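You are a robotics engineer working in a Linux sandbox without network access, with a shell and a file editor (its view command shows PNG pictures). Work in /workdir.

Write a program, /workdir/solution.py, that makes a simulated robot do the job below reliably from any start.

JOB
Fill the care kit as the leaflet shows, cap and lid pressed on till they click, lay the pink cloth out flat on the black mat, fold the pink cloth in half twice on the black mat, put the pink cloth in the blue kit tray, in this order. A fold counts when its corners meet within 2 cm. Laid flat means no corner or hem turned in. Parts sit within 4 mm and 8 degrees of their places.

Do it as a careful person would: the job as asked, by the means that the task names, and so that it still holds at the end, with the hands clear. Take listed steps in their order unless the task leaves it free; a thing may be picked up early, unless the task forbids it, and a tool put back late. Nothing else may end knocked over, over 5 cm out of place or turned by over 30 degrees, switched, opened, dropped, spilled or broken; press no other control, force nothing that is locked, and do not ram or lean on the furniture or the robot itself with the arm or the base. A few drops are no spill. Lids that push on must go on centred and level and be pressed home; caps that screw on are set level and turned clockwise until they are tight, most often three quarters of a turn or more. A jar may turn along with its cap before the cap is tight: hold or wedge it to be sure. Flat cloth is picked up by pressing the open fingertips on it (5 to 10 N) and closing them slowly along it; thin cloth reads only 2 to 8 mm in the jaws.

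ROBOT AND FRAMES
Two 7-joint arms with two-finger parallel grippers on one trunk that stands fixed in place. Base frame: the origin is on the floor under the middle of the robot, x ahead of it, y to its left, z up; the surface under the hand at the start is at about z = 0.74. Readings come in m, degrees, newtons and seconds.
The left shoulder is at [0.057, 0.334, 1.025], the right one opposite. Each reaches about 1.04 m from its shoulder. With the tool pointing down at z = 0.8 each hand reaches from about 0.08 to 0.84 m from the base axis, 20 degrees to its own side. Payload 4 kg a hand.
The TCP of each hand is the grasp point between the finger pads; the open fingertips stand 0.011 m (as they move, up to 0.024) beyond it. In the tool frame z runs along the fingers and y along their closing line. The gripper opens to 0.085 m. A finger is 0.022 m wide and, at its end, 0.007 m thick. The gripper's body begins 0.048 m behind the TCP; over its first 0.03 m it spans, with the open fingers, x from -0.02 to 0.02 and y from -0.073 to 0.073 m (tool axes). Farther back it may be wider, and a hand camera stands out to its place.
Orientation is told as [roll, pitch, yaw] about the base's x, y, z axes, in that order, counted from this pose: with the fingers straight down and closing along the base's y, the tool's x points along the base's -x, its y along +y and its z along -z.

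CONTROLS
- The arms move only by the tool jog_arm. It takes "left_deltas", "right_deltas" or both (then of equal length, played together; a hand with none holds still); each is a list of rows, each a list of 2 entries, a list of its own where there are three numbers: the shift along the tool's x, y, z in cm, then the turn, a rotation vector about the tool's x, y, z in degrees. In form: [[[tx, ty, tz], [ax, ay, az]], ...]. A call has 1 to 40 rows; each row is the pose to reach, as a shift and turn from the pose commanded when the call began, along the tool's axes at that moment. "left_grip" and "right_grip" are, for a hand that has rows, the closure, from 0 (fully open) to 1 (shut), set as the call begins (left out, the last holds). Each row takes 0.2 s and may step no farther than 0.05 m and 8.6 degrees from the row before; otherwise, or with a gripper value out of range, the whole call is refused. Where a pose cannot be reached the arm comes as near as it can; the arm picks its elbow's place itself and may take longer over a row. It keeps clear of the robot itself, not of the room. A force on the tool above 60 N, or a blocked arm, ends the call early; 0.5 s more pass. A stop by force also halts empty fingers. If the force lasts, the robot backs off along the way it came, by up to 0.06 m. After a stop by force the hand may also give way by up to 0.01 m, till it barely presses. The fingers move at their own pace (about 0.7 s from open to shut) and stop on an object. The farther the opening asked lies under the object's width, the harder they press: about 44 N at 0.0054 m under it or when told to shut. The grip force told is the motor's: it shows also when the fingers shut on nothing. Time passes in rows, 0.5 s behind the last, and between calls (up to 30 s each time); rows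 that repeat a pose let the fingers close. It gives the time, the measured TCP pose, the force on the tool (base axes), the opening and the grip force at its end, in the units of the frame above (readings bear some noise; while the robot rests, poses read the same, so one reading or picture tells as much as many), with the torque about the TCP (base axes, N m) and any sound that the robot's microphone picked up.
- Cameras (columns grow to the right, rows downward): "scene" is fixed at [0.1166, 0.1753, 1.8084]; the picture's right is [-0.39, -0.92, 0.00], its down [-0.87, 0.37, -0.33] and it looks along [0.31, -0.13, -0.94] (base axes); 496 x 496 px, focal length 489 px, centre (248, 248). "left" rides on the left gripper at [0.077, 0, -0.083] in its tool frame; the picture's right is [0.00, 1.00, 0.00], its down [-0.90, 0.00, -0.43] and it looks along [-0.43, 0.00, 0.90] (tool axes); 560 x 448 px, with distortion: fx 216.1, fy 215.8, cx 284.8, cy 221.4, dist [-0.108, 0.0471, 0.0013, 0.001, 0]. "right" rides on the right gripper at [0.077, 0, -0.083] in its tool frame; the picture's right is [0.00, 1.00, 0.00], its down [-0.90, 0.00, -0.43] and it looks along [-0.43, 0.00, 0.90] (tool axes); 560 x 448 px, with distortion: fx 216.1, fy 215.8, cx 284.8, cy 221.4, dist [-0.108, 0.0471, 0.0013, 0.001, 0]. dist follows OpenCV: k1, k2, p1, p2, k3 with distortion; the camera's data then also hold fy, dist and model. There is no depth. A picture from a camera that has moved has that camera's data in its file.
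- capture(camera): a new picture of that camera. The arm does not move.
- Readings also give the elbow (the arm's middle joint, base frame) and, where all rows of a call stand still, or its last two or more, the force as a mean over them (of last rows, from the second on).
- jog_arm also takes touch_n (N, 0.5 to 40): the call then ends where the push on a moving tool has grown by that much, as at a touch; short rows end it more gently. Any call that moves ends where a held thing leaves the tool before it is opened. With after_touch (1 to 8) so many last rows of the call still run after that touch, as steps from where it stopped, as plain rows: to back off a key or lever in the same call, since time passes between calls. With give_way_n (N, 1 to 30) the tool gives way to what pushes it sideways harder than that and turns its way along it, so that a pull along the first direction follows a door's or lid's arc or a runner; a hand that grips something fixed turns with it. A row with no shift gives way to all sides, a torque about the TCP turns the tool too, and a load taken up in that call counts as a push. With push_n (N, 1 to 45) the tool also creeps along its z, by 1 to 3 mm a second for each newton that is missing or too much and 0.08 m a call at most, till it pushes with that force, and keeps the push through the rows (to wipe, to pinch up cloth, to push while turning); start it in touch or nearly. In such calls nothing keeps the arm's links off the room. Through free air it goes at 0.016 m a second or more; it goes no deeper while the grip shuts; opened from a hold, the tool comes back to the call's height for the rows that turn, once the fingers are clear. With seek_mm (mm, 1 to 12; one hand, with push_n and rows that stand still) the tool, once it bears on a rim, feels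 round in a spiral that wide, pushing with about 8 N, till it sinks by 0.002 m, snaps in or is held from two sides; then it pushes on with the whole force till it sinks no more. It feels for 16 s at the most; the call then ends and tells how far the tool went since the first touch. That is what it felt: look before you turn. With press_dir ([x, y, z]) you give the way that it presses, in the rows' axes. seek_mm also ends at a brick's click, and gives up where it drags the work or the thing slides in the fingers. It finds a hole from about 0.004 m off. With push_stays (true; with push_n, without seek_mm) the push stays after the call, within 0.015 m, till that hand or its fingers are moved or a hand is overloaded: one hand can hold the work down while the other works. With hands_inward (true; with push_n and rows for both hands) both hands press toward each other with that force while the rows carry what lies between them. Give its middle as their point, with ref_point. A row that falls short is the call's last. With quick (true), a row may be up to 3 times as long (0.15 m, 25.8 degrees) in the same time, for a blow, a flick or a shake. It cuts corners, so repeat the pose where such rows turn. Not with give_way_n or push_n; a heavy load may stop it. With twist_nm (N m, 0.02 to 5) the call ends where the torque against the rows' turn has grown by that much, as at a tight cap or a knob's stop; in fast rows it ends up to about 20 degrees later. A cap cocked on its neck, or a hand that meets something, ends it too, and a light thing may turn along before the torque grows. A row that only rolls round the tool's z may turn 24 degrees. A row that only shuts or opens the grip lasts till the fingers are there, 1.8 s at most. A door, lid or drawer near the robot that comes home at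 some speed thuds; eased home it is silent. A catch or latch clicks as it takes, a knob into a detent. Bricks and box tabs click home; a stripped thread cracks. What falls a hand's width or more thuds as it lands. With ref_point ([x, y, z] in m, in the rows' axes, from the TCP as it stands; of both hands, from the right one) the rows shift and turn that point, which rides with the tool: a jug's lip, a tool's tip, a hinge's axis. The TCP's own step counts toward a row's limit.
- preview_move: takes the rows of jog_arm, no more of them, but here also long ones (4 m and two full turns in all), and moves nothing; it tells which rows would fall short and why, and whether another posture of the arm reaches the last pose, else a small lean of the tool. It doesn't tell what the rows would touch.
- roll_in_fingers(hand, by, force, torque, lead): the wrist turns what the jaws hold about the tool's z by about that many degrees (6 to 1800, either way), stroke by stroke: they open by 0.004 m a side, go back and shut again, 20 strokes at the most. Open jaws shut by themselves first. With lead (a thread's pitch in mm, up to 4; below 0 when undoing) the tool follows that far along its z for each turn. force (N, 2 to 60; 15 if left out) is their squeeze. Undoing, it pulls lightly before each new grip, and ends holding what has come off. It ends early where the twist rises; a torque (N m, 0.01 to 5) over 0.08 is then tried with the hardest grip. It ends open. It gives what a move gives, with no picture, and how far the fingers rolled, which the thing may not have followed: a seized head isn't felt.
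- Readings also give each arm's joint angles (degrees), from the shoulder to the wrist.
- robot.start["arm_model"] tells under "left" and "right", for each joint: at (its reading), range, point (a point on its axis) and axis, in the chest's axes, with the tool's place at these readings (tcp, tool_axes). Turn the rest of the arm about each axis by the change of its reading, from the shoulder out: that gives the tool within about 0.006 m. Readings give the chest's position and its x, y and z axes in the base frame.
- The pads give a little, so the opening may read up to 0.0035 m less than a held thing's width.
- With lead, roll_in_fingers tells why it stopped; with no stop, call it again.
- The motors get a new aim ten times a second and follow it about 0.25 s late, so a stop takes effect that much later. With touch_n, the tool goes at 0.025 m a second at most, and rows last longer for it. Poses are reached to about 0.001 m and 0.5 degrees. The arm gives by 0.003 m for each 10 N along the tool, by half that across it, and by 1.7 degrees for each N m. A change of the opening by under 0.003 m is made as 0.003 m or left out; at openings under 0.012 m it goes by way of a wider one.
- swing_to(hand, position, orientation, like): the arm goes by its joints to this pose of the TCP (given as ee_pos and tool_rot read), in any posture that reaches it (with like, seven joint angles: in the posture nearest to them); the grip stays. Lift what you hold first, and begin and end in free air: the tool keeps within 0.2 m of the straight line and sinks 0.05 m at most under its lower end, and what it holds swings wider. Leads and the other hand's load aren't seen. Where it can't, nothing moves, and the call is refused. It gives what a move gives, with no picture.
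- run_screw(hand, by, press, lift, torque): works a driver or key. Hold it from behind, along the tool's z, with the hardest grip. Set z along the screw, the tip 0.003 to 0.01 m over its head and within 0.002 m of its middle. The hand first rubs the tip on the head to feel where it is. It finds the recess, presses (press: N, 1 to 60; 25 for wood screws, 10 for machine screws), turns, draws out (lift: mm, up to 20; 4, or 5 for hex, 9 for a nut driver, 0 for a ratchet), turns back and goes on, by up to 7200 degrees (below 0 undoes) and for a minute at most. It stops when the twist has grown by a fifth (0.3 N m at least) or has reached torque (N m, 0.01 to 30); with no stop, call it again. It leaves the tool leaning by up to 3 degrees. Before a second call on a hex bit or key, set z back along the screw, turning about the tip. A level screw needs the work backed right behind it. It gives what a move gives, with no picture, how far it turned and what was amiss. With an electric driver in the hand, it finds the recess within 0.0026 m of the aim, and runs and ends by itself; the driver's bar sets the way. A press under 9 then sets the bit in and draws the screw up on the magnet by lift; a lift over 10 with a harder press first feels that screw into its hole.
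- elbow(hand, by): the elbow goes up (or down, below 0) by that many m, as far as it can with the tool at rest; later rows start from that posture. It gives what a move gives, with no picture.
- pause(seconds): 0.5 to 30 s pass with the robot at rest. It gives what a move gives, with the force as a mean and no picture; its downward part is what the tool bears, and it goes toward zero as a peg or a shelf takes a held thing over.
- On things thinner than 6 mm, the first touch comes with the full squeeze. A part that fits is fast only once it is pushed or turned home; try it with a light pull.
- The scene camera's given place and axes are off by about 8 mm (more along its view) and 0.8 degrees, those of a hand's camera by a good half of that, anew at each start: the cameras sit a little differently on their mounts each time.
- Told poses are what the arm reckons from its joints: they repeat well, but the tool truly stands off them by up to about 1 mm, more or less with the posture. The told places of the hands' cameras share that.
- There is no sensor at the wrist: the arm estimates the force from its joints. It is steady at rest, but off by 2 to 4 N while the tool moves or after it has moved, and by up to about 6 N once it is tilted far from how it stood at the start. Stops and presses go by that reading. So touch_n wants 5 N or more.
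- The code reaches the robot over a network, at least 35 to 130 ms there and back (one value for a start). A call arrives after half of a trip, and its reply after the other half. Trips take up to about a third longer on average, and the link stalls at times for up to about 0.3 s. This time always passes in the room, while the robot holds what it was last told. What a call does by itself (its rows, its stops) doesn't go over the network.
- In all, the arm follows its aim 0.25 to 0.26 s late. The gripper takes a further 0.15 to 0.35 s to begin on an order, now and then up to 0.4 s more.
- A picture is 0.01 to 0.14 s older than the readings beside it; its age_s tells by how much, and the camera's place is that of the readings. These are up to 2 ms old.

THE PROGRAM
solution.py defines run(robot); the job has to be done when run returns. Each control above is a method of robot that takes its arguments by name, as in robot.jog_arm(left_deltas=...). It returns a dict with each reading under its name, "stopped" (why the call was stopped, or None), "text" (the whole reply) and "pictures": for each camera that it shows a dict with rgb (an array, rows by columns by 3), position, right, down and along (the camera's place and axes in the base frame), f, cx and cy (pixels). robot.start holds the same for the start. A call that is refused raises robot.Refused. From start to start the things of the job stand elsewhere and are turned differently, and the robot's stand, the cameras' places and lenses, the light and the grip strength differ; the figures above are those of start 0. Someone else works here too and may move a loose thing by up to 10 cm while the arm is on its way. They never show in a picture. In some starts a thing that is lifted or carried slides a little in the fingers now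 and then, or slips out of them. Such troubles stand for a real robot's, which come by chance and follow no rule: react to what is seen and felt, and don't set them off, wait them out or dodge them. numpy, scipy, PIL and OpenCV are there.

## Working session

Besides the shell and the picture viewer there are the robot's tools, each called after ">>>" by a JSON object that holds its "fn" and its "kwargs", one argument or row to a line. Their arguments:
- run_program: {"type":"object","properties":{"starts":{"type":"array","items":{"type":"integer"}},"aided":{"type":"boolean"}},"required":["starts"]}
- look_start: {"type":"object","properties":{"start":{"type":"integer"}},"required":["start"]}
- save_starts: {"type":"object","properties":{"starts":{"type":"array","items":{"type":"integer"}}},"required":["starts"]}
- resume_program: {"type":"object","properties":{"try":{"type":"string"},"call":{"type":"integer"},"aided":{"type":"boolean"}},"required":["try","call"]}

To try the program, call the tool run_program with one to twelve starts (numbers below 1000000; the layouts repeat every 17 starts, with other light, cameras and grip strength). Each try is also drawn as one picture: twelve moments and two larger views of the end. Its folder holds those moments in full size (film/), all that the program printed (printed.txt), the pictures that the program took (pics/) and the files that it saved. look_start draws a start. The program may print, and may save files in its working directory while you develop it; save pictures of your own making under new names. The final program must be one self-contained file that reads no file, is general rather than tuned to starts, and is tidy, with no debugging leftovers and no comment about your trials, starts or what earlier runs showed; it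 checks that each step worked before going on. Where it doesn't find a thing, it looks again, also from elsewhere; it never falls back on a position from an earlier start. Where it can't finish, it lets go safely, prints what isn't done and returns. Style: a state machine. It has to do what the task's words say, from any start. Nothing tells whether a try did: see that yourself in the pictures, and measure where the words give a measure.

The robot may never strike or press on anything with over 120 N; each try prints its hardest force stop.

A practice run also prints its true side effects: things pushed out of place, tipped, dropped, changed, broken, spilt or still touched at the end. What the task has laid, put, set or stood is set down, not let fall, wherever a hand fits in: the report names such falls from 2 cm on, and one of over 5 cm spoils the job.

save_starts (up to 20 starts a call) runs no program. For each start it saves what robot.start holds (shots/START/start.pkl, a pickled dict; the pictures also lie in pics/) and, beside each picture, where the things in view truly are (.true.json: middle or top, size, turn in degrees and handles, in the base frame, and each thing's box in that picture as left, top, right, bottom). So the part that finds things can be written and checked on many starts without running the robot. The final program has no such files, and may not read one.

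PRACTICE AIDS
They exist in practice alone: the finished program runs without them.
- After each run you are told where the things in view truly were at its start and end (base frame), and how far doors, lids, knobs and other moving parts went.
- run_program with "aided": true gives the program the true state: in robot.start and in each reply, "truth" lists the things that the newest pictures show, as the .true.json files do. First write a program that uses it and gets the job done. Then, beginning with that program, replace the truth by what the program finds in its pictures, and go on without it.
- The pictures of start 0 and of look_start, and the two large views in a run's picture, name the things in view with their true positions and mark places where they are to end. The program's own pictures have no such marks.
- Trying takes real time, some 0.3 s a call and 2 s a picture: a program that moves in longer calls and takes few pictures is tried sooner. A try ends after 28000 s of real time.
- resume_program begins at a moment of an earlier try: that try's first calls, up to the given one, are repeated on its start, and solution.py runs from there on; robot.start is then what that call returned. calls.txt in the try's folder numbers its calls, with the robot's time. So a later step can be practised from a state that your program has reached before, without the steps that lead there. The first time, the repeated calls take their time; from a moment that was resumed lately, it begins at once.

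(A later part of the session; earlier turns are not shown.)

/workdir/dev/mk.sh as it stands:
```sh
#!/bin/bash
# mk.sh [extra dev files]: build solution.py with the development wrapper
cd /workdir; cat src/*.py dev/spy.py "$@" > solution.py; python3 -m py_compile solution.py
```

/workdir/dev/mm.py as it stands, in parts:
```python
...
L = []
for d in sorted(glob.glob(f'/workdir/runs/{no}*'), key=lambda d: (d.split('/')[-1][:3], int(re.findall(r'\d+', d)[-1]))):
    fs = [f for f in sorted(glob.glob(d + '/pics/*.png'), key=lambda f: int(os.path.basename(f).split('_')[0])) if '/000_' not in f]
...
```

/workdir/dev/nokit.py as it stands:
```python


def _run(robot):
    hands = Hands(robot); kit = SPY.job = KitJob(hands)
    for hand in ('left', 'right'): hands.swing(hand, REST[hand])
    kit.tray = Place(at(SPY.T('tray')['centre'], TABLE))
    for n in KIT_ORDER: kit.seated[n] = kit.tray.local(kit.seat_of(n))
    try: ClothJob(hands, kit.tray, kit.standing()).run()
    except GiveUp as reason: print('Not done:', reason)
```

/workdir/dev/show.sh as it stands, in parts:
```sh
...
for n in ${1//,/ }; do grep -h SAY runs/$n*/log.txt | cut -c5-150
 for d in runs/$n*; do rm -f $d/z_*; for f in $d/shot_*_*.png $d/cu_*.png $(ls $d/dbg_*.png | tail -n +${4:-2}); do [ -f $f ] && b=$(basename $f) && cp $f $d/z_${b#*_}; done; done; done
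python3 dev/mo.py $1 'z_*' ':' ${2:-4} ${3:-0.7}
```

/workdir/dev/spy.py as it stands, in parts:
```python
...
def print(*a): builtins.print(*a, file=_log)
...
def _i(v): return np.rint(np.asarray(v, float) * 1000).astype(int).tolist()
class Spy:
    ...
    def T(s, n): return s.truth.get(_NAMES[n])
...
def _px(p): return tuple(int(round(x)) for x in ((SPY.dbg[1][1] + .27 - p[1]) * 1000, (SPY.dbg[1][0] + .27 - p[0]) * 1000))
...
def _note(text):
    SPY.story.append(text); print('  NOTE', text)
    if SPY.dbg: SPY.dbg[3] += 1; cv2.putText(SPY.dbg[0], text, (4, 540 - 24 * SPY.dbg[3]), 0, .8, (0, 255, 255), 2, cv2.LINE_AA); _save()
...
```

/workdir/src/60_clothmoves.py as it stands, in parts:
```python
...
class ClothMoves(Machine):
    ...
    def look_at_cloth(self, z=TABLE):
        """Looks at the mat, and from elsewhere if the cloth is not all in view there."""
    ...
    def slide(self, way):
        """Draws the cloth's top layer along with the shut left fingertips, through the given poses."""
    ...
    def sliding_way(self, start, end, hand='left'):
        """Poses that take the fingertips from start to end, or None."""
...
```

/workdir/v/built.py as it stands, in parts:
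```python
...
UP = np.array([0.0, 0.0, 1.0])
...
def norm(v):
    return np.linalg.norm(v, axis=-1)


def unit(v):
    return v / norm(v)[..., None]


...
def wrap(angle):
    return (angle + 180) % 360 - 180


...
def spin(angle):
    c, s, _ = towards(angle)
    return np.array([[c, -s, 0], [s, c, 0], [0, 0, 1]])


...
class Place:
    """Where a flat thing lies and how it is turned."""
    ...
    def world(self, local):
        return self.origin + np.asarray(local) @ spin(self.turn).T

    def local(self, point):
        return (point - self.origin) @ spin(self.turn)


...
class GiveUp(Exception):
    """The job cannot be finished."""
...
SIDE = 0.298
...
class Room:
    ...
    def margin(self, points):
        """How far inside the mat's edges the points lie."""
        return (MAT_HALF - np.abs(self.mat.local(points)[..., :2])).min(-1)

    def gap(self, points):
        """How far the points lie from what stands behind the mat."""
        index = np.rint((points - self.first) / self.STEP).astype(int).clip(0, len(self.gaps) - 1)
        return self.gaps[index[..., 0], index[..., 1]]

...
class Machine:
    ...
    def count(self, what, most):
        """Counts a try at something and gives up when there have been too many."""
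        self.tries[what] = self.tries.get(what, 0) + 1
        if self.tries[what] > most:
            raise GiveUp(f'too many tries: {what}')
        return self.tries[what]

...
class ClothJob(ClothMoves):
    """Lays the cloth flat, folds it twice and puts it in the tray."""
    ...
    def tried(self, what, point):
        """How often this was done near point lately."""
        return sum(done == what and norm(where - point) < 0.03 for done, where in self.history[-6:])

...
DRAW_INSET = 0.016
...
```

View /workdir/v/m.png

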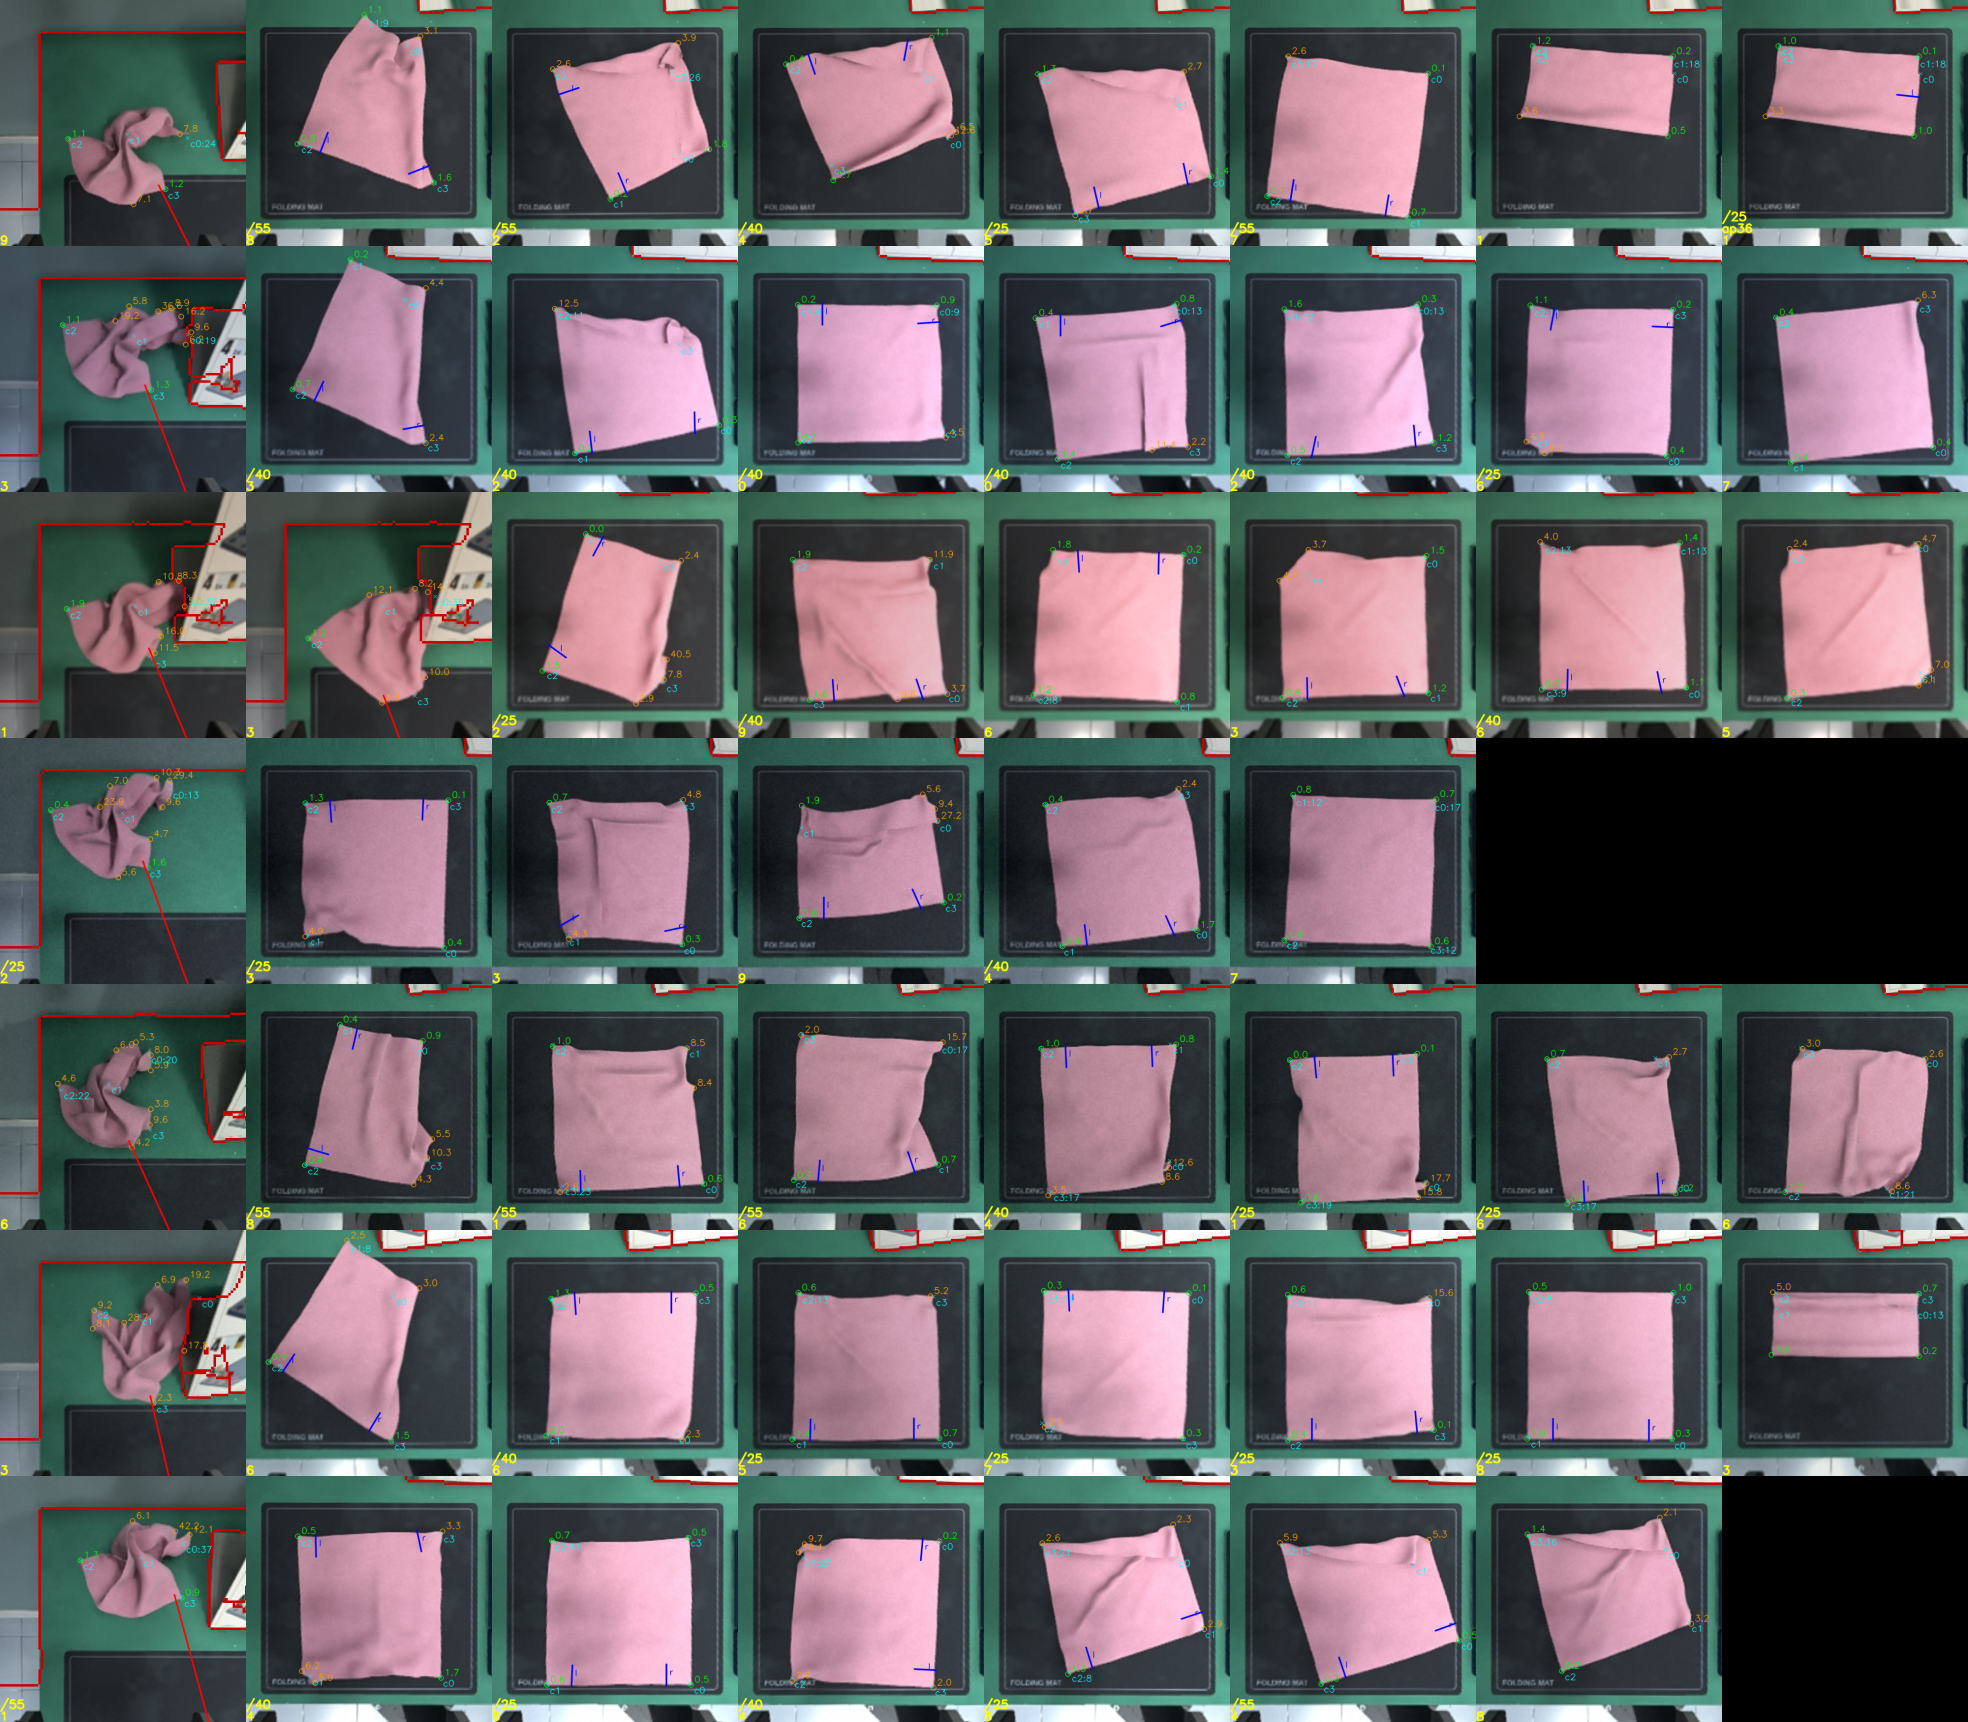

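```bash
cd /workdir; cp -r src dev/src_ctx7; cat > dev/e28.py <<'EOF'
RIM = np.array([(x, y, 0) for x, y in itertools.product((-1, -0.5, 0, 0.5, 1), repeat=2) if max(abs(x), abs(y)) == 1]) * SIDE / 2
def whole(shape):
    def flush(values):
        middles = values.min() + SIDE / 2, values.max() - SIDE / 2
        return max((np.exp(-((np.abs(values - middle) - SIDE / 2) / 0.005) ** 2).sum(), middle) for middle in middles)
    fits = []
    for turn in np.arange(-45, 45, 0.5):
        (a, x), (b, y) = (flush(values) for values in (shape.outline @ spin(turn)).T[:2])
        fits.append((a + b, turn, x, y))
    _, turn, x, y = max(fits)
    return Place(spin(turn) @ [x, y, shape.middle[2]], turn)
def dragged(shape, start, ends, points):
    """Where the points get to, and by how much the cloth turns, as start is drawn straight to each of the ends."""
    arm = norm(start - shape.middle); trailer = arm + shape.area / 6 / arm
    shifts = ends - start; axis = unit(start - shape.middle)
    off = np.arctan2(np.cross(axis, shifts)[:, 2], shifts @ axis)
    turns = off - 2 * np.arctan(np.tan(off / 2) * np.exp(-norm(shifts) / trailer))
    return ends[:, None] + np.einsum('kij,pj->kpi', Rotation.from_rotvec(turns[:, None] * UP).as_matrix(), points - start), np.degrees(turns)
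def smooth(self):
    shape = self.shape; place = whole(shape); rim = place.world(RIM)
    gaps = rim - shape.outline[norm(rim[:, None] - shape.outline).argmin(1)]; missing = norm(gaps); options = []
    for tip in shape.tips:
        inward = unit(tip.ahead + tip.behind); start = tip.point + DRAW_INSET * inward
        ends = np.array([start - length * spin(a) @ inward for a in range(-40, 41, 10) for length in np.arange(0.02, 0.25, 0.015)])
        moved, turns = dragged(shape, start, ends, rim)
        left = np.maximum(missing + 0.4 * ((moved - rim) * unit(gaps + 1e-9)).sum(-1), -0.01) * (missing > 0.009)
        outline = dragged(shape, start, ends, shape.outline[::20])[0]; local = self.mat.local(outline)
        blocked = ((local[..., 0] < -0.225) | (local[..., 1] > 0.27) | (local[..., 1] < -0.225) | (self.room.gap(outline) < 0.005)).mean(1)
        cost = (1000 * left.mean(1) + 500 * left.max(1) + 300 * np.maximum(0.025 - self.room.margin(moved), 0).mean(1) + 0.2 * np.abs(wrap(4 * (place.turn + turns)) / 4)
                + 2.0 * np.clip(tip.flaw - 1, 0, 6) + 300 * blocked + 3 * self.tried('draw', tip.point))
        e = self.mat.local(ends); cost[(e[:, 0] < -0.205) | (e[:, 1] > 0.25) | (e[:, 1] < -0.205)] = 1e3
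        options += [(cost[k], start, ends[k], tip, left[k].max()) for k in np.argsort(cost)[:3]]
    cv2.polylines(SPY.dbg[0], [np.array([_px(p) for p in rim[[0, 4, 15, 11]]])], True, (255, 255, 255), 1, cv2.LINE_AA)
    for cost, start, end, tip, left in sorted(options, key=lambda option: option[0]):
        way = self.sliding_way(start, end)
        if way:
            print('  PLAN', round(cost, 1), 'turn', place.turn, 'missing', _i(missing.max()), '->', _i(left)); self.history += [('draw', end + tip.point - start)]
            self.slide(way); return self.inspect
    raise GiveUp('the cloth is out of reach')
def _inspect(self):
    shape = self.look_at_cloth(); place = whole(shape); rim = place.world(RIM); missing = norm(rim[:, None] - shape.outline).min(1)
    if shape.area > 0.965 * SIDE ** 2 and missing.max() < 0.011 and self.room.margin(shape.outline).min() > 0.003 and abs(place.turn) < 12:
        _note(f'FLAT {SPY.T("cloth")["lies_open"]}'); return None
    self.count('spread', 7)
    return (lambda: smooth(self)) if shape.area > 0.052 else self.draw_out
ClothJob.inspect = _inspect
EOF
cat > dev/rows.py <<'EOF'
"""rows.py RUN cols size [starts] [first]: one row of top views for each start"""
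import sys,glob,re,cv2,numpy as np
no,cols,size=sys.argv[1],int(sys.argv[2]),int(sys.argv[3]); first=int(sys.argv[5]) if len(sys.argv)>5 else 0
ds=sorted(glob.glob(f'/workdir/runs/{no}*'),key=lambda d:int(re.findall(r'\d+',d)[-1]))
if len(sys.argv)>4 and sys.argv[4]!='all': ds=[d for d in ds if re.findall(r'\d+',d)[-1] in sys.argv[4].split(',')]
L=[]
for d in ds:
    fs=sorted(glob.glob(d+'/dbg_*.png'),key=lambda f:int(re.findall(r'\d+',f)[-1]))[first:][:cols]
    row=[cv2.resize(cv2.imread(f),(size,size),interpolation=cv2.INTER_AREA) for f in fs]
    while len(row)<cols: row.append(np.zeros((size,size,3),np.uint8))
    row=np.hstack(row); cv2.putText(row,'s'+re.findall(r'\d+',d)[-1],(4,14),0,.5,(0,255,255),1,cv2.LINE_AA); L.append(row)
cv2.imwrite('/workdir/v/m.png',np.vstack(L))
EOF
cat > dev/st.sh <<'EOF'
#!/bin/bash
cd /workdir; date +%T; for d in $(ls -d runs/$1* | sort -V); do echo $(basename $d) $(grep -h -E 'STORY|Not done|Interrupted' $d/log.txt | cut -c1-${2:-260}); done
EOF
chmod +x dev/st.sh; dev/mk.sh dev/nokit.py dev/e28.py
```

```text
(no output)
```

>>> {"fn": "run_program", "kwargs": {
  "starts": [1,2,3,5,6,8,11,12],
  "aided": true
}}

```text
start 1: the program ran to its end; ended at 159 s after 77 calls; force stops 0; side effects: none; picture: runs/072_start1/film.png
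truly, at the start (base frame, m): blue mist bottle middle [0.64, -0.586, 0.784], turned -158.0 degrees; red dust blower middle [0.722, -0.47, 0.784], turned 14.0 degrees; silver polish tin middle [0.545, -0.452, 0.755], turned -79.0 degrees; brown dropper bottle middle [0.488, -0.604, 0.774], turned -97.0 degrees; green swab tube middle [0.77, -0.336, 0.773], turned 16.0 degrees; yellow port brush middle [0.413, -0.551, 0.77], turned 40.0 degrees; orange pump cap middle [0.761, -0.394, 0.754], turned -22.0 degrees; purple tin lid middle [0.464, -0.476, 0.745], turned 54.0 degrees; pink cloth middle [0.831, 0.167, 0.76], its own corners [[0.852, 0.05, 0.764], [0.859, 0.173, 0.743], [0.851, 0.292, 0.741], [0.747, 0.095, 0.741]], 32% lying open; black mat top [0.582, 0.08, 0.74], turned -90.0 degrees; kit case top [0.622, -0.26, 0.744], turned -90.0 degrees; black loudspeaker middle [0.555, -0.861, 0.756], turned -90.0 degrees; copper backed screen middle [0.597, -0.775, 0.754], turned -90.0 degrees; wide parts rest middle [0.597, -0.725, 0.746], turned -90.0 degrees; pocketed middle frame middle [0.597, -0.675, 0.756], turned -90.0 degrees; blue kit tray middle [0.575, -0.26, 0.752], turned -90.0 degrees
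truly, at the end (base frame, m): blue mist bottle middle [0.64, -0.586, 0.784], turned -158.0 degrees; red dust blower middle [0.722, -0.47, 0.784], turned 14.0 degrees; silver polish tin middle [0.545, -0.452, 0.755], turned -79.0 degrees; brown dropper bottle middle [0.488, -0.604, 0.774], turned -97.0 degrees; green swab tube middle [0.77, -0.336, 0.773], turned 16.0 degrees; yellow port brush middle [0.413, -0.551, 0.77], turned 40.0 degrees; orange pump cap middle [0.761, -0.394, 0.754], turned -22.0 degrees; purple tin lid middle [0.464, -0.476, 0.745], turned 54.0 degrees; pink cloth middle [0.582, 0.103, 0.741], its own corners [[0.73, -0.042, 0.741], [0.728, 0.251, 0.747], [0.433, 0.251, 0.741], [0.434, -0.046, 0.741]], 99% lying open; black mat top [0.582, 0.08, 0.74], turned -90.0 degrees; kit case top [0.622, -0.26, 0.744], turned -90.0 degrees; blue kit tray middle [0.575, -0.26, 0.752], turned -90.0 degrees
29 S 66 S S 97 S S 96 S 98 FLAT 0.99

start 2: the program ran to its end; ended at 173 s after 85 calls; force stops 0; side effects: none; picture: runs/072_start2/film.png
truly, at the start (base frame, m): blue mist bottle middle [0.28, -0.267, 0.784], turned -163.0 degrees; red dust blower middle [0.71, -0.289, 0.784], turned 144.0 degrees; silver polish tin middle [0.548, -0.338, 0.755], turned -1.0 degrees; brown dropper bottle middle [0.396, -0.37, 0.774], turned 179.0 degrees; green swab tube middle [0.798, -0.334, 0.773], turned 42.0 degrees; yellow port brush middle [0.572, -0.26, 0.77], turned -81.0 degrees; orange pump cap middle [0.325, -0.25, 0.754], turned 180.0 degrees; purple tin lid middle [0.44, -0.256, 0.745], turned -171.0 degrees; pink cloth middle [0.828, 0.313, 0.758], its own corners [[0.852, 0.198, 0.759], [0.85, 0.307, 0.741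], [0.872, 0.452, 0.741], [0.739, 0.273, 0.741]], 33% lying open; black mat top [0.482, 0.23, 0.74], turned -90.0 degrees; kit case top [0.522, -0.11, 0.744], turned -90.0 degrees; blue kit tray middle [0.475, -0.11, 0.752], turned -90.0 degrees; pocketed middle frame middle [0.497, -0.525, 0.756], turned -90.0 degrees; care kit leaflet middle [0.796, -0.019, 0.873], turned -93.0 degrees; wide parts rest middle [0.497, -0.575, 0.746], turned -90.0 degrees
truly, at the end (base frame, m): blue mist bottle middle [0.28, -0.267, 0.784], turned -163.0 degrees; red dust blower middle [0.71, -0.289, 0.784], turned 144.0 degrees; silver polish tin middle [0.548, -0.338, 0.755], turned -1.0 degrees; brown dropper bottle middle [0.396, -0.37, 0.774], turned 179.0 degrees; green swab tube middle [0.798, -0.334, 0.773], turned 42.0 degrees; yellow port brush middle [0.572, -0.26, 0.77], turned -81.0 degrees; orange pump cap middle [0.325, -0.25, 0.754], turned 180.0 degrees; purple tin lid middle [0.44, -0.256, 0.745], turned -171.0 degrees; pink cloth middle [0.424, 0.293, 0.741], its own corners [[0.571, 0.156, 0.741], [0.572, 0.442, 0.745], [0.278, 0.441, 0.741], [0.273, 0.144, 0.741]], 100% lying open; black mat top [0.482, 0.23, 0.74], turned -90.0 degrees; kit case top [0.522, -0.11, 0.744], turned -90.0 degrees; pocketed middle frame middle [0.497, -0.525, 0.756], turned -90.0 degrees; wide parts rest middle [0.497, -0.575, 0.746], turned -90.0 degrees; copper backed screen middle [0.497, -0.625, 0.754], turned -90.0 degrees; blue kit tray middle [0.475, -0.11, 0.752], turned -90.0 degrees; black loudspeaker middle [0.455, -0.711, 0.756], turned -90.0 degrees
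33 S 75 S S 96 S 97 S 97 S 97 S

start 3: the program ran to its end; ended at 198 s after 93 calls; force stops 0; side effects: none; picture: runs/072_start3/film.png
truly, at the start (base frame, m): blue mist bottle middle [0.835, -0.209, 0.784], turned 68.0 degrees; red dust blower middle [0.511, -0.242, 0.784], turned 96.0 degrees; silver polish tin middle [0.466, -0.376, 0.755], turned 104.0 degrees; brown dropper bottle middle [0.673, -0.3, 0.774], turned -28.0 degrees; green swab tube middle [0.73, -0.399, 0.773], turned 77.0 degrees; yellow port brush middle [0.748, -0.28, 0.77], turned -160.0 degrees; orange pump cap middle [0.724, -0.223, 0.754], turned -98.0 degrees; purple tin lid middle [0.425, -0.245, 0.745], turned 171.0 degrees; pink cloth middle [0.874, 0.356, 0.759], its own corners [[0.921, 0.249, 0.772], [0.9, 0.357, 0.741], [0.894, 0.495, 0.741], [0.794, 0.322, 0.741]], 32% lying open; black mat top [0.582, 0.28, 0.74], turned -90.0 degrees; kit case top [0.622, -0.06, 0.744], turned -90.0 degrees; blue kit tray middle [0.575, -0.06, 0.752], turned -90.0 degrees; pocketed middle frame middle [0.597, -0.475, 0.756], turned -90.0 degrees; wide parts rest middle [0.597, -0.525, 0.746], turned -90.0 degrees
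truly, at the end (base frame, m): blue mist bottle middle [0.835, -0.209, 0.784], turned 68.0 degrees; red dust blower middle [0.511, -0.242, 0.784], turned 96.0 degrees; silver polish tin middle [0.466, -0.376, 0.755], turned 104.0 degrees; brown dropper bottle middle [0.673, -0.3, 0.774], turned -28.0 degrees; green swab tube middle [0.73, -0.399, 0.773], turned 77.0 degrees; yellow port brush middle [0.748, -0.28, 0.77], turned -160.0 degrees; orange pump cap middle [0.724, -0.223, 0.754], turned -98.0 degrees; purple tin lid middle [0.425, -0.245, 0.745], turned 171.0 degrees; pink cloth middle [0.678, 0.345, 0.742], its own corners [[0.813, 0.188, 0.744], [0.816, 0.484, 0.744], [0.525, 0.492, 0.741], [0.589, 0.261, 0.741]], 88% lying open; black mat top [0.582, 0.28, 0.74], turned -90.0 degrees; kit case top [0.622, -0.06, 0.744], turned -90.0 degrees; pocketed middle frame middle [0.597, -0.475, 0.756], turned -90.0 degrees; wide parts rest middle [0.597, -0.525, 0.746], turned -90.0 degrees; copper backed screen middle [0.597, -0.575, 0.754], turned -90.0 degrees; black loudspeaker middle [0.555, -0.661, 0.756], turned -90.0 degrees
31 S S S 64 S 68 S 85 S 85 S

start 5: the program ran to its end; ended at 133 s after 63 calls; force stops 0; side effects: none; picture: runs/072_start5/film.png
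truly, at the start (base frame, m): blue mist bottle middle [0.727, -0.454, 0.784], turned -19.0 degrees; red dust blower middle [0.468, -0.354, 0.784], turned -44.0 degrees; silver polish tin middle [0.542, -0.328, 0.755], turned -11.0 degrees; brown dropper bottle middle [0.399, -0.375, 0.774], turned -124.0 degrees; green swab tube middle [0.391, -0.247, 0.773], turned 63.0 degrees; yellow port brush middle [0.618, -0.354, 0.77], turned 141.0 degrees; orange pump cap middle [0.694, -0.357, 0.754], turned 152.0 degrees; purple tin lid middle [0.505, -0.423, 0.745], turned -92.0 degrees; pink cloth middle [0.906, 0.298, 0.762], its own corners [[0.977, 0.191, 0.763], [0.917, 0.277, 0.741], [0.922, 0.397, 0.746], [0.844, 0.214, 0.741]], 29% lying open; black mat top [0.582, 0.18, 0.74], turned -90.0 degrees; kit case top [0.622, -0.16, 0.744], turned -90.0 degrees; blue kit tray middle [0.575, -0.16, 0.752], turned -90.0 degrees; care kit leaflet middle [0.902, -0.095, 0.873], turned -93.0 degrees
truly, at the end (base frame, m): blue mist bottle middle [0.727, -0.454, 0.784], turned -19.0 degrees; red dust blower middle [0.468, -0.354, 0.784], turned -44.0 degrees; silver polish tin middle [0.542, -0.328, 0.755], turned -11.0 degrees; brown dropper bottle middle [0.399, -0.375, 0.774], turned -124.0 degrees; green swab tube middle [0.391, -0.247, 0.773], turned 63.0 degrees; yellow port brush middle [0.618, -0.354, 0.77], turned 141.0 degrees; orange pump cap middle [0.694, -0.357, 0.754], turned 152.0 degrees; purple tin lid middle [0.505, -0.423, 0.745], turned -92.0 degrees; pink cloth middle [0.58, 0.221, 0.741], its own corners [[0.746, 0.094, 0.741], [0.706, 0.388, 0.744], [0.411, 0.346, 0.741], [0.456, 0.053, 0.741]], 100% lying open; black mat top [0.582, 0.18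, 0.74], turned -90.0 degrees; kit case top [0.622, -0.16, 0.744], turned -90.0 degrees; pocketed middle frame middle [0.597, -0.575, 0.756], turned -90.0 degrees; blue kit tray middle [0.575, -0.16, 0.752], turned -90.0 degrees; wide parts rest middle [0.597, -0.625, 0.746], turned -90.0 degrees; copper backed screen middle [0.597, -0.675, 0.754], turned -90.0 degrees
29 S S 81 S 83 S 98 S 98 FLAT 1.0

start 6: the program ran to its end; ended at 134 s after 63 calls; force stops 0; side effects: none; picture: runs/072_start6/film.png
truly, at the start (base frame, m): blue mist bottle middle [0.586, -0.287, 0.784], turned 28.0 degrees; red dust blower middle [0.652, -0.44, 0.784], turned -96.0 degrees; silver polish tin middle [0.735, -0.428, 0.755], turned 74.0 degrees; brown dropper bottle middle [0.643, -0.256, 0.774], turned -45.0 degrees; green swab tube middle [0.421, -0.387, 0.773], turned 37.0 degrees; yellow port brush middle [0.515, -0.356, 0.77], turned 163.0 degrees; orange pump cap middle [0.465, -0.431, 0.754], turned -83.0 degrees; purple tin lid middle [0.457, -0.255, 0.745], turned 7.0 degrees; pink cloth middle [0.96, 0.333, 0.761], its own corners [[1.028, 0.234, 0.753], [0.98, 0.332, 0.74], [0.984, 0.478, 0.742], [0.868, 0.281, 0.741]], 32% lying open; black mat top [0.582, 0.23, 0.74], turned -90.0 degrees; kit case top [0.622, -0.11, 0.744], turned -90.0 degrees; pocketed middle frame middle [0.597, -0.525, 0.756], turned -90.0 degrees; blue kit tray middle [0.575, -0.11, 0.752], turned -90.0 degrees; wide parts rest middle [0.597, -0.575, 0.746], turned -90.0 degrees; copper backed screen middle [0.597, -0.625, 0.754], turned -90.0 degrees; care kit leaflet middle [0.884, -0.18, 0.873], turned -93.0 degrees
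truly, at the end (base frame, m): blue mist bottle middle [0.586, -0.287, 0.784], turned 28.0 degrees; red dust blower middle [0.652, -0.44, 0.784], turned -96.0 degrees; silver polish tin middle [0.735, -0.428, 0.755], turned 74.0 degrees; brown dropper bottle middle [0.643, -0.256, 0.774], turned -45.0 degrees; green swab tube middle [0.421, -0.387, 0.773], turned 37.0 degrees; yellow port brush middle [0.515, -0.356, 0.77], turned 163.0 degrees; orange pump cap middle [0.465, -0.431, 0.754], turned -83.0 degrees; purple tin lid middle [0.457, -0.255, 0.745], turned 7.0 degrees; pink cloth middle [0.546, 0.272, 0.741], its own corners [[0.692, 0.119, 0.741], [0.697, 0.416, 0.745], [0.4, 0.424, 0.741], [0.394, 0.128, 0.741]], 100% lying open; black mat top [0.582, 0.23, 0.74], turned -90.0 degrees; kit case top [0.622, -0.11, 0.744], turned -90.0 degrees; pocketed middle frame middle [0.597, -0.525, 0.756], turned -90.0 degrees; wide parts rest middle [0.597, -0.575, 0.746], turned -90.0 degrees; copper backed screen middle [0.597, -0.625, 0.754], turned -90.0 degrees; blue kit tray middle [0.575, -0.11, 0.752], turned -90.0 degrees
32 S S 86 S 91 S 97 S 99 FLAT 1.0

start 8: the program ran to its end; ended at 143 s after 69 calls; force stops 0; side effects: none; picture: runs/072_start8/film.png
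truly, at the start (base frame, m): blue mist bottle middle [0.402, -0.414, 0.784], turned -170.0 degrees; red dust blower middle [0.828, -0.475, 0.784], turned -179.0 degrees; silver polish tin middle [0.51, -0.429, 0.755], turned 70.0 degrees; brown dropper bottle middle [0.593, -0.489, 0.774], turned 94.0 degrees; green swab tube middle [0.481, -0.512, 0.773], turned 101.0 degrees; yellow port brush middle [0.425, -0.539, 0.77], turned 131.0 degrees; orange pump cap middle [0.721, -0.572, 0.754], turned -76.0 degrees; purple tin lid middle [0.675, -0.474, 0.745], turned -156.0 degrees; pink cloth middle [0.903, 0.204, 0.759], its own corners [[0.99, 0.128, 0.76], [0.929, 0.209, 0.743], [0.917, 0.306, 0.762], [0.836, 0.125, 0.741]], 28% lying open; black mat top [0.582, 0.08, 0.74], turned -90.0 degrees; kit case top [0.622, -0.26, 0.744], turned -90.0 degrees; blue kit tray middle [0.575, -0.26, 0.752], turned -90.0 degrees; pocketed middle frame middle [0.597, -0.675, 0.756], turned -90.0 degrees
truly, at the end (base frame, m): blue mist bottle middle [0.402, -0.414, 0.784], turned -170.0 degrees; red dust blower middle [0.828, -0.475, 0.784], turned -179.0 degrees; silver polish tin middle [0.51, -0.429, 0.755], turned 70.0 degrees; brown dropper bottle middle [0.593, -0.489, 0.774], turned 94.0 degrees; green swab tube middle [0.481, -0.512, 0.773], turned 101.0 degrees; yellow port brush middle [0.425, -0.539, 0.77], turned 131.0 degrees; orange pump cap middle [0.721, -0.572, 0.754], turned -76.0 degrees; purple tin lid middle [0.675, -0.474, 0.745], turned -156.0 degrees; pink cloth middle [0.585, 0.196, 0.742], its own corners [[0.726, 0.126, 0.741], [0.723, 0.345, 0.745], [0.427, 0.336, 0.741], [0.456, 0.042, 0.752]], 94% lying open; black mat top [0.582,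 0.08, 0.74], turned -90.0 degrees; kit case top [0.622, -0.26, 0.744], turned -90.0 degrees; blue kit tray middle [0.575, -0.26, 0.752], turned -90.0 degrees
27 S 68 S 75 S 91 S 91 S 93 S 92 S 91

start 11: the program ran to its end; ended at 155 s after 76 calls; force stops 0; side effects: none; picture: runs/072_start11/film.png
truly, at the start (base frame, m): blue mist bottle middle [0.368, -0.262, 0.784], turned -133.0 degrees; red dust blower middle [0.824, -0.315, 0.784], turned 137.0 degrees; silver polish tin middle [0.478, -0.391, 0.755], turned -115.0 degrees; brown dropper bottle middle [0.466, -0.25, 0.774], turned -156.0 degrees; green swab tube middle [0.539, -0.226, 0.773], turned 137.0 degrees; yellow port brush middle [0.374, -0.356, 0.77], turned 154.0 degrees; orange pump cap middle [0.637, -0.395, 0.754], turned 55.0 degrees; purple tin lid middle [0.616, -0.251, 0.745], turned -87.0 degrees; pink cloth middle [0.857, 0.332, 0.757], its own corners [[0.944, 0.227, 0.744], [0.908, 0.349, 0.743], [0.921, 0.439, 0.741], [0.73, 0.319, 0.741]], 37% lying open; black mat top [0.532, 0.28, 0.74], turned -90.0 degrees; kit case top [0.572, -0.06, 0.744], turned -90.0 degrees; blue kit tray middle [0.525, -0.06, 0.752], turned -90.0 degrees; care kit leaflet middle [0.862, 0.058, 0.873], turned -82.0 degrees
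truly, at the end (base frame, m): blue mist bottle middle [0.368, -0.262, 0.784], turned -133.0 degrees; red dust blower middle [0.824, -0.315, 0.784], turned 137.0 degrees; silver polish tin middle [0.478, -0.391, 0.755], turned -115.0 degrees; brown dropper bottle middle [0.466, -0.25, 0.774], turned -156.0 degrees; green swab tube middle [0.539, -0.226, 0.773], turned 137.0 degrees; yellow port brush middle [0.374, -0.356, 0.77], turned 154.0 degrees; orange pump cap middle [0.637, -0.395, 0.754], turned 55.0 degrees; purple tin lid middle [0.616, -0.251, 0.745], turned -87.0 degrees; pink cloth middle [0.495, 0.379, 0.741], its own corners [[0.637, 0.237, 0.741], [0.643, 0.531, 0.745], [0.345, 0.525, 0.741], [0.345, 0.23, 0.741]], 100% lying open; black mat top [0.532, 0.28, 0.74], turned -90.0 degrees; kit case top [0.572, -0.06, 0.744], turned -90.0 degrees; pocketed middle frame middle [0.547, -0.475, 0.756], turned -90.0 degrees; wide parts rest middle [0.547, -0.525, 0.746], turned -90.0 degrees; copper backed screen middle [0.547, -0.575, 0.754], turned -90.0 degrees; black loudspeaker middle [0.505, -0.661, 0.756], turned -90.0 degrees; small parts rest middle [0.547, -0.683, 0.746], turned -90.0 degrees
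33 S 75 S S 93 S 95 S 98 S 98 S 98

start 12: the program ran to its end; ended at 137 s after 64 calls; force stops 0; side effects: none; picture: runs/072_start12/film.png
truly, at the start (base frame, m): blue mist bottle middle [0.566, -0.272, 0.784], turned -126.0 degrees; red dust blower middle [0.46, -0.328, 0.784], turned 35.0 degrees; silver polish tin middle [0.444, -0.408, 0.755], turned 92.0 degrees; brown dropper bottle middle [0.299, -0.151, 0.774], turned -7.0 degrees; green swab tube middle [0.317, -0.41, 0.773], turned -74.0 degrees; yellow port brush middle [0.734, -0.315, 0.77], turned -111.0 degrees; orange pump cap middle [0.662, -0.205, 0.754], turned -152.0 degrees; purple tin lid middle [0.599, -0.349, 0.745], turned -19.0 degrees; pink cloth middle [0.851, 0.3, 0.76], its own corners [[0.894, 0.207, 0.777], [0.865, 0.294, 0.741], [0.86, 0.417, 0.741], [0.784, 0.211, 0.741]], 31% lying open; black mat top [0.482, 0.23, 0.74], turned -90.0 degrees; kit case top [0.522, -0.11, 0.744], turned -90.0 degrees; blue kit tray middle [0.475, -0.11, 0.752], turned -90.0 degrees; care kit leaflet middle [0.809, -0.058, 0.873], turned -93.0 degrees; pocketed middle frame middle [0.497, -0.525, 0.756], turned -90.0 degrees
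truly, at the end (base frame, m): blue mist bottle middle [0.566, -0.272, 0.784], turned -126.0 degrees; red dust blower middle [0.46, -0.328, 0.784], turned 35.0 degrees; silver polish tin middle [0.444, -0.408, 0.755], turned 92.0 degrees; brown dropper bottle middle [0.299, -0.151, 0.774], turned -7.0 degrees; green swab tube middle [0.317, -0.41, 0.773], turned -74.0 degrees; yellow port brush middle [0.734, -0.315, 0.77], turned -111.0 degrees; orange pump cap middle [0.662, -0.205, 0.754], turned -152.0 degrees; purple tin lid middle [0.599, -0.349, 0.745], turned -19.0 degrees; pink cloth middle [0.501, 0.253, 0.741], its own corners [[0.654, 0.112, 0.741], [0.643, 0.407, 0.747], [0.348, 0.395, 0.741], [0.357, 0.098, 0.741]], 100% lying open; black mat top [0.482, 0.23, 0.74], turned -90.0 degrees; kit case top [0.522, -0.11, 0.744], turned -90.0 degrees; pocketed middle frame middle [0.497, -0.525, 0.756], turned -90.0 degrees; wide parts rest middle [0.497, -0.575, 0.746], turned -90.0 degrees; copper backed screen middle [0.497, -0.625, 0.754], turned -90.0 degrees; blue kit tray middle [0.475, -0.11, 0.752], turned -90.0 degrees; black loudspeaker middle [0.455, -0.711, 0.756], turned -90.0 degrees
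31 S S 85 S S 98 FLAT 1.0
```

```bash
cd /workdir; dev/st.sh 072; python3 dev/rows.py 072 8 246
```

```text
04:23:36
072_start1 STORY 29 S 66 S S 97 S S 96 S 98 FLAT 0.99
072_start2 Not done: too many tries: spread STORY 33 S 75 S S 96 S 97 S 97 S 97 S
072_start3 Not done: too many tries: spread STORY 31 S S S 64 S 68 S 85 S 85 S
072_start5 STORY 29 S S 81 S 83 S 98 S 98 FLAT 1.0
072_start6 STORY 32 S S 86 S 91 S 97 S 99 FLAT 1.0
072_start8 Not done: too many tries: spread STORY 27 S 68 S 75 S 91 S 91 S 93 S 92 S 91
072_start11 Not done: too many tries: spread STORY 33 S 75 S S 93 S 95 S 98 S 98 S 98
072_start12 STORY 31 S S 85 S S 98 FLAT 1.0
```

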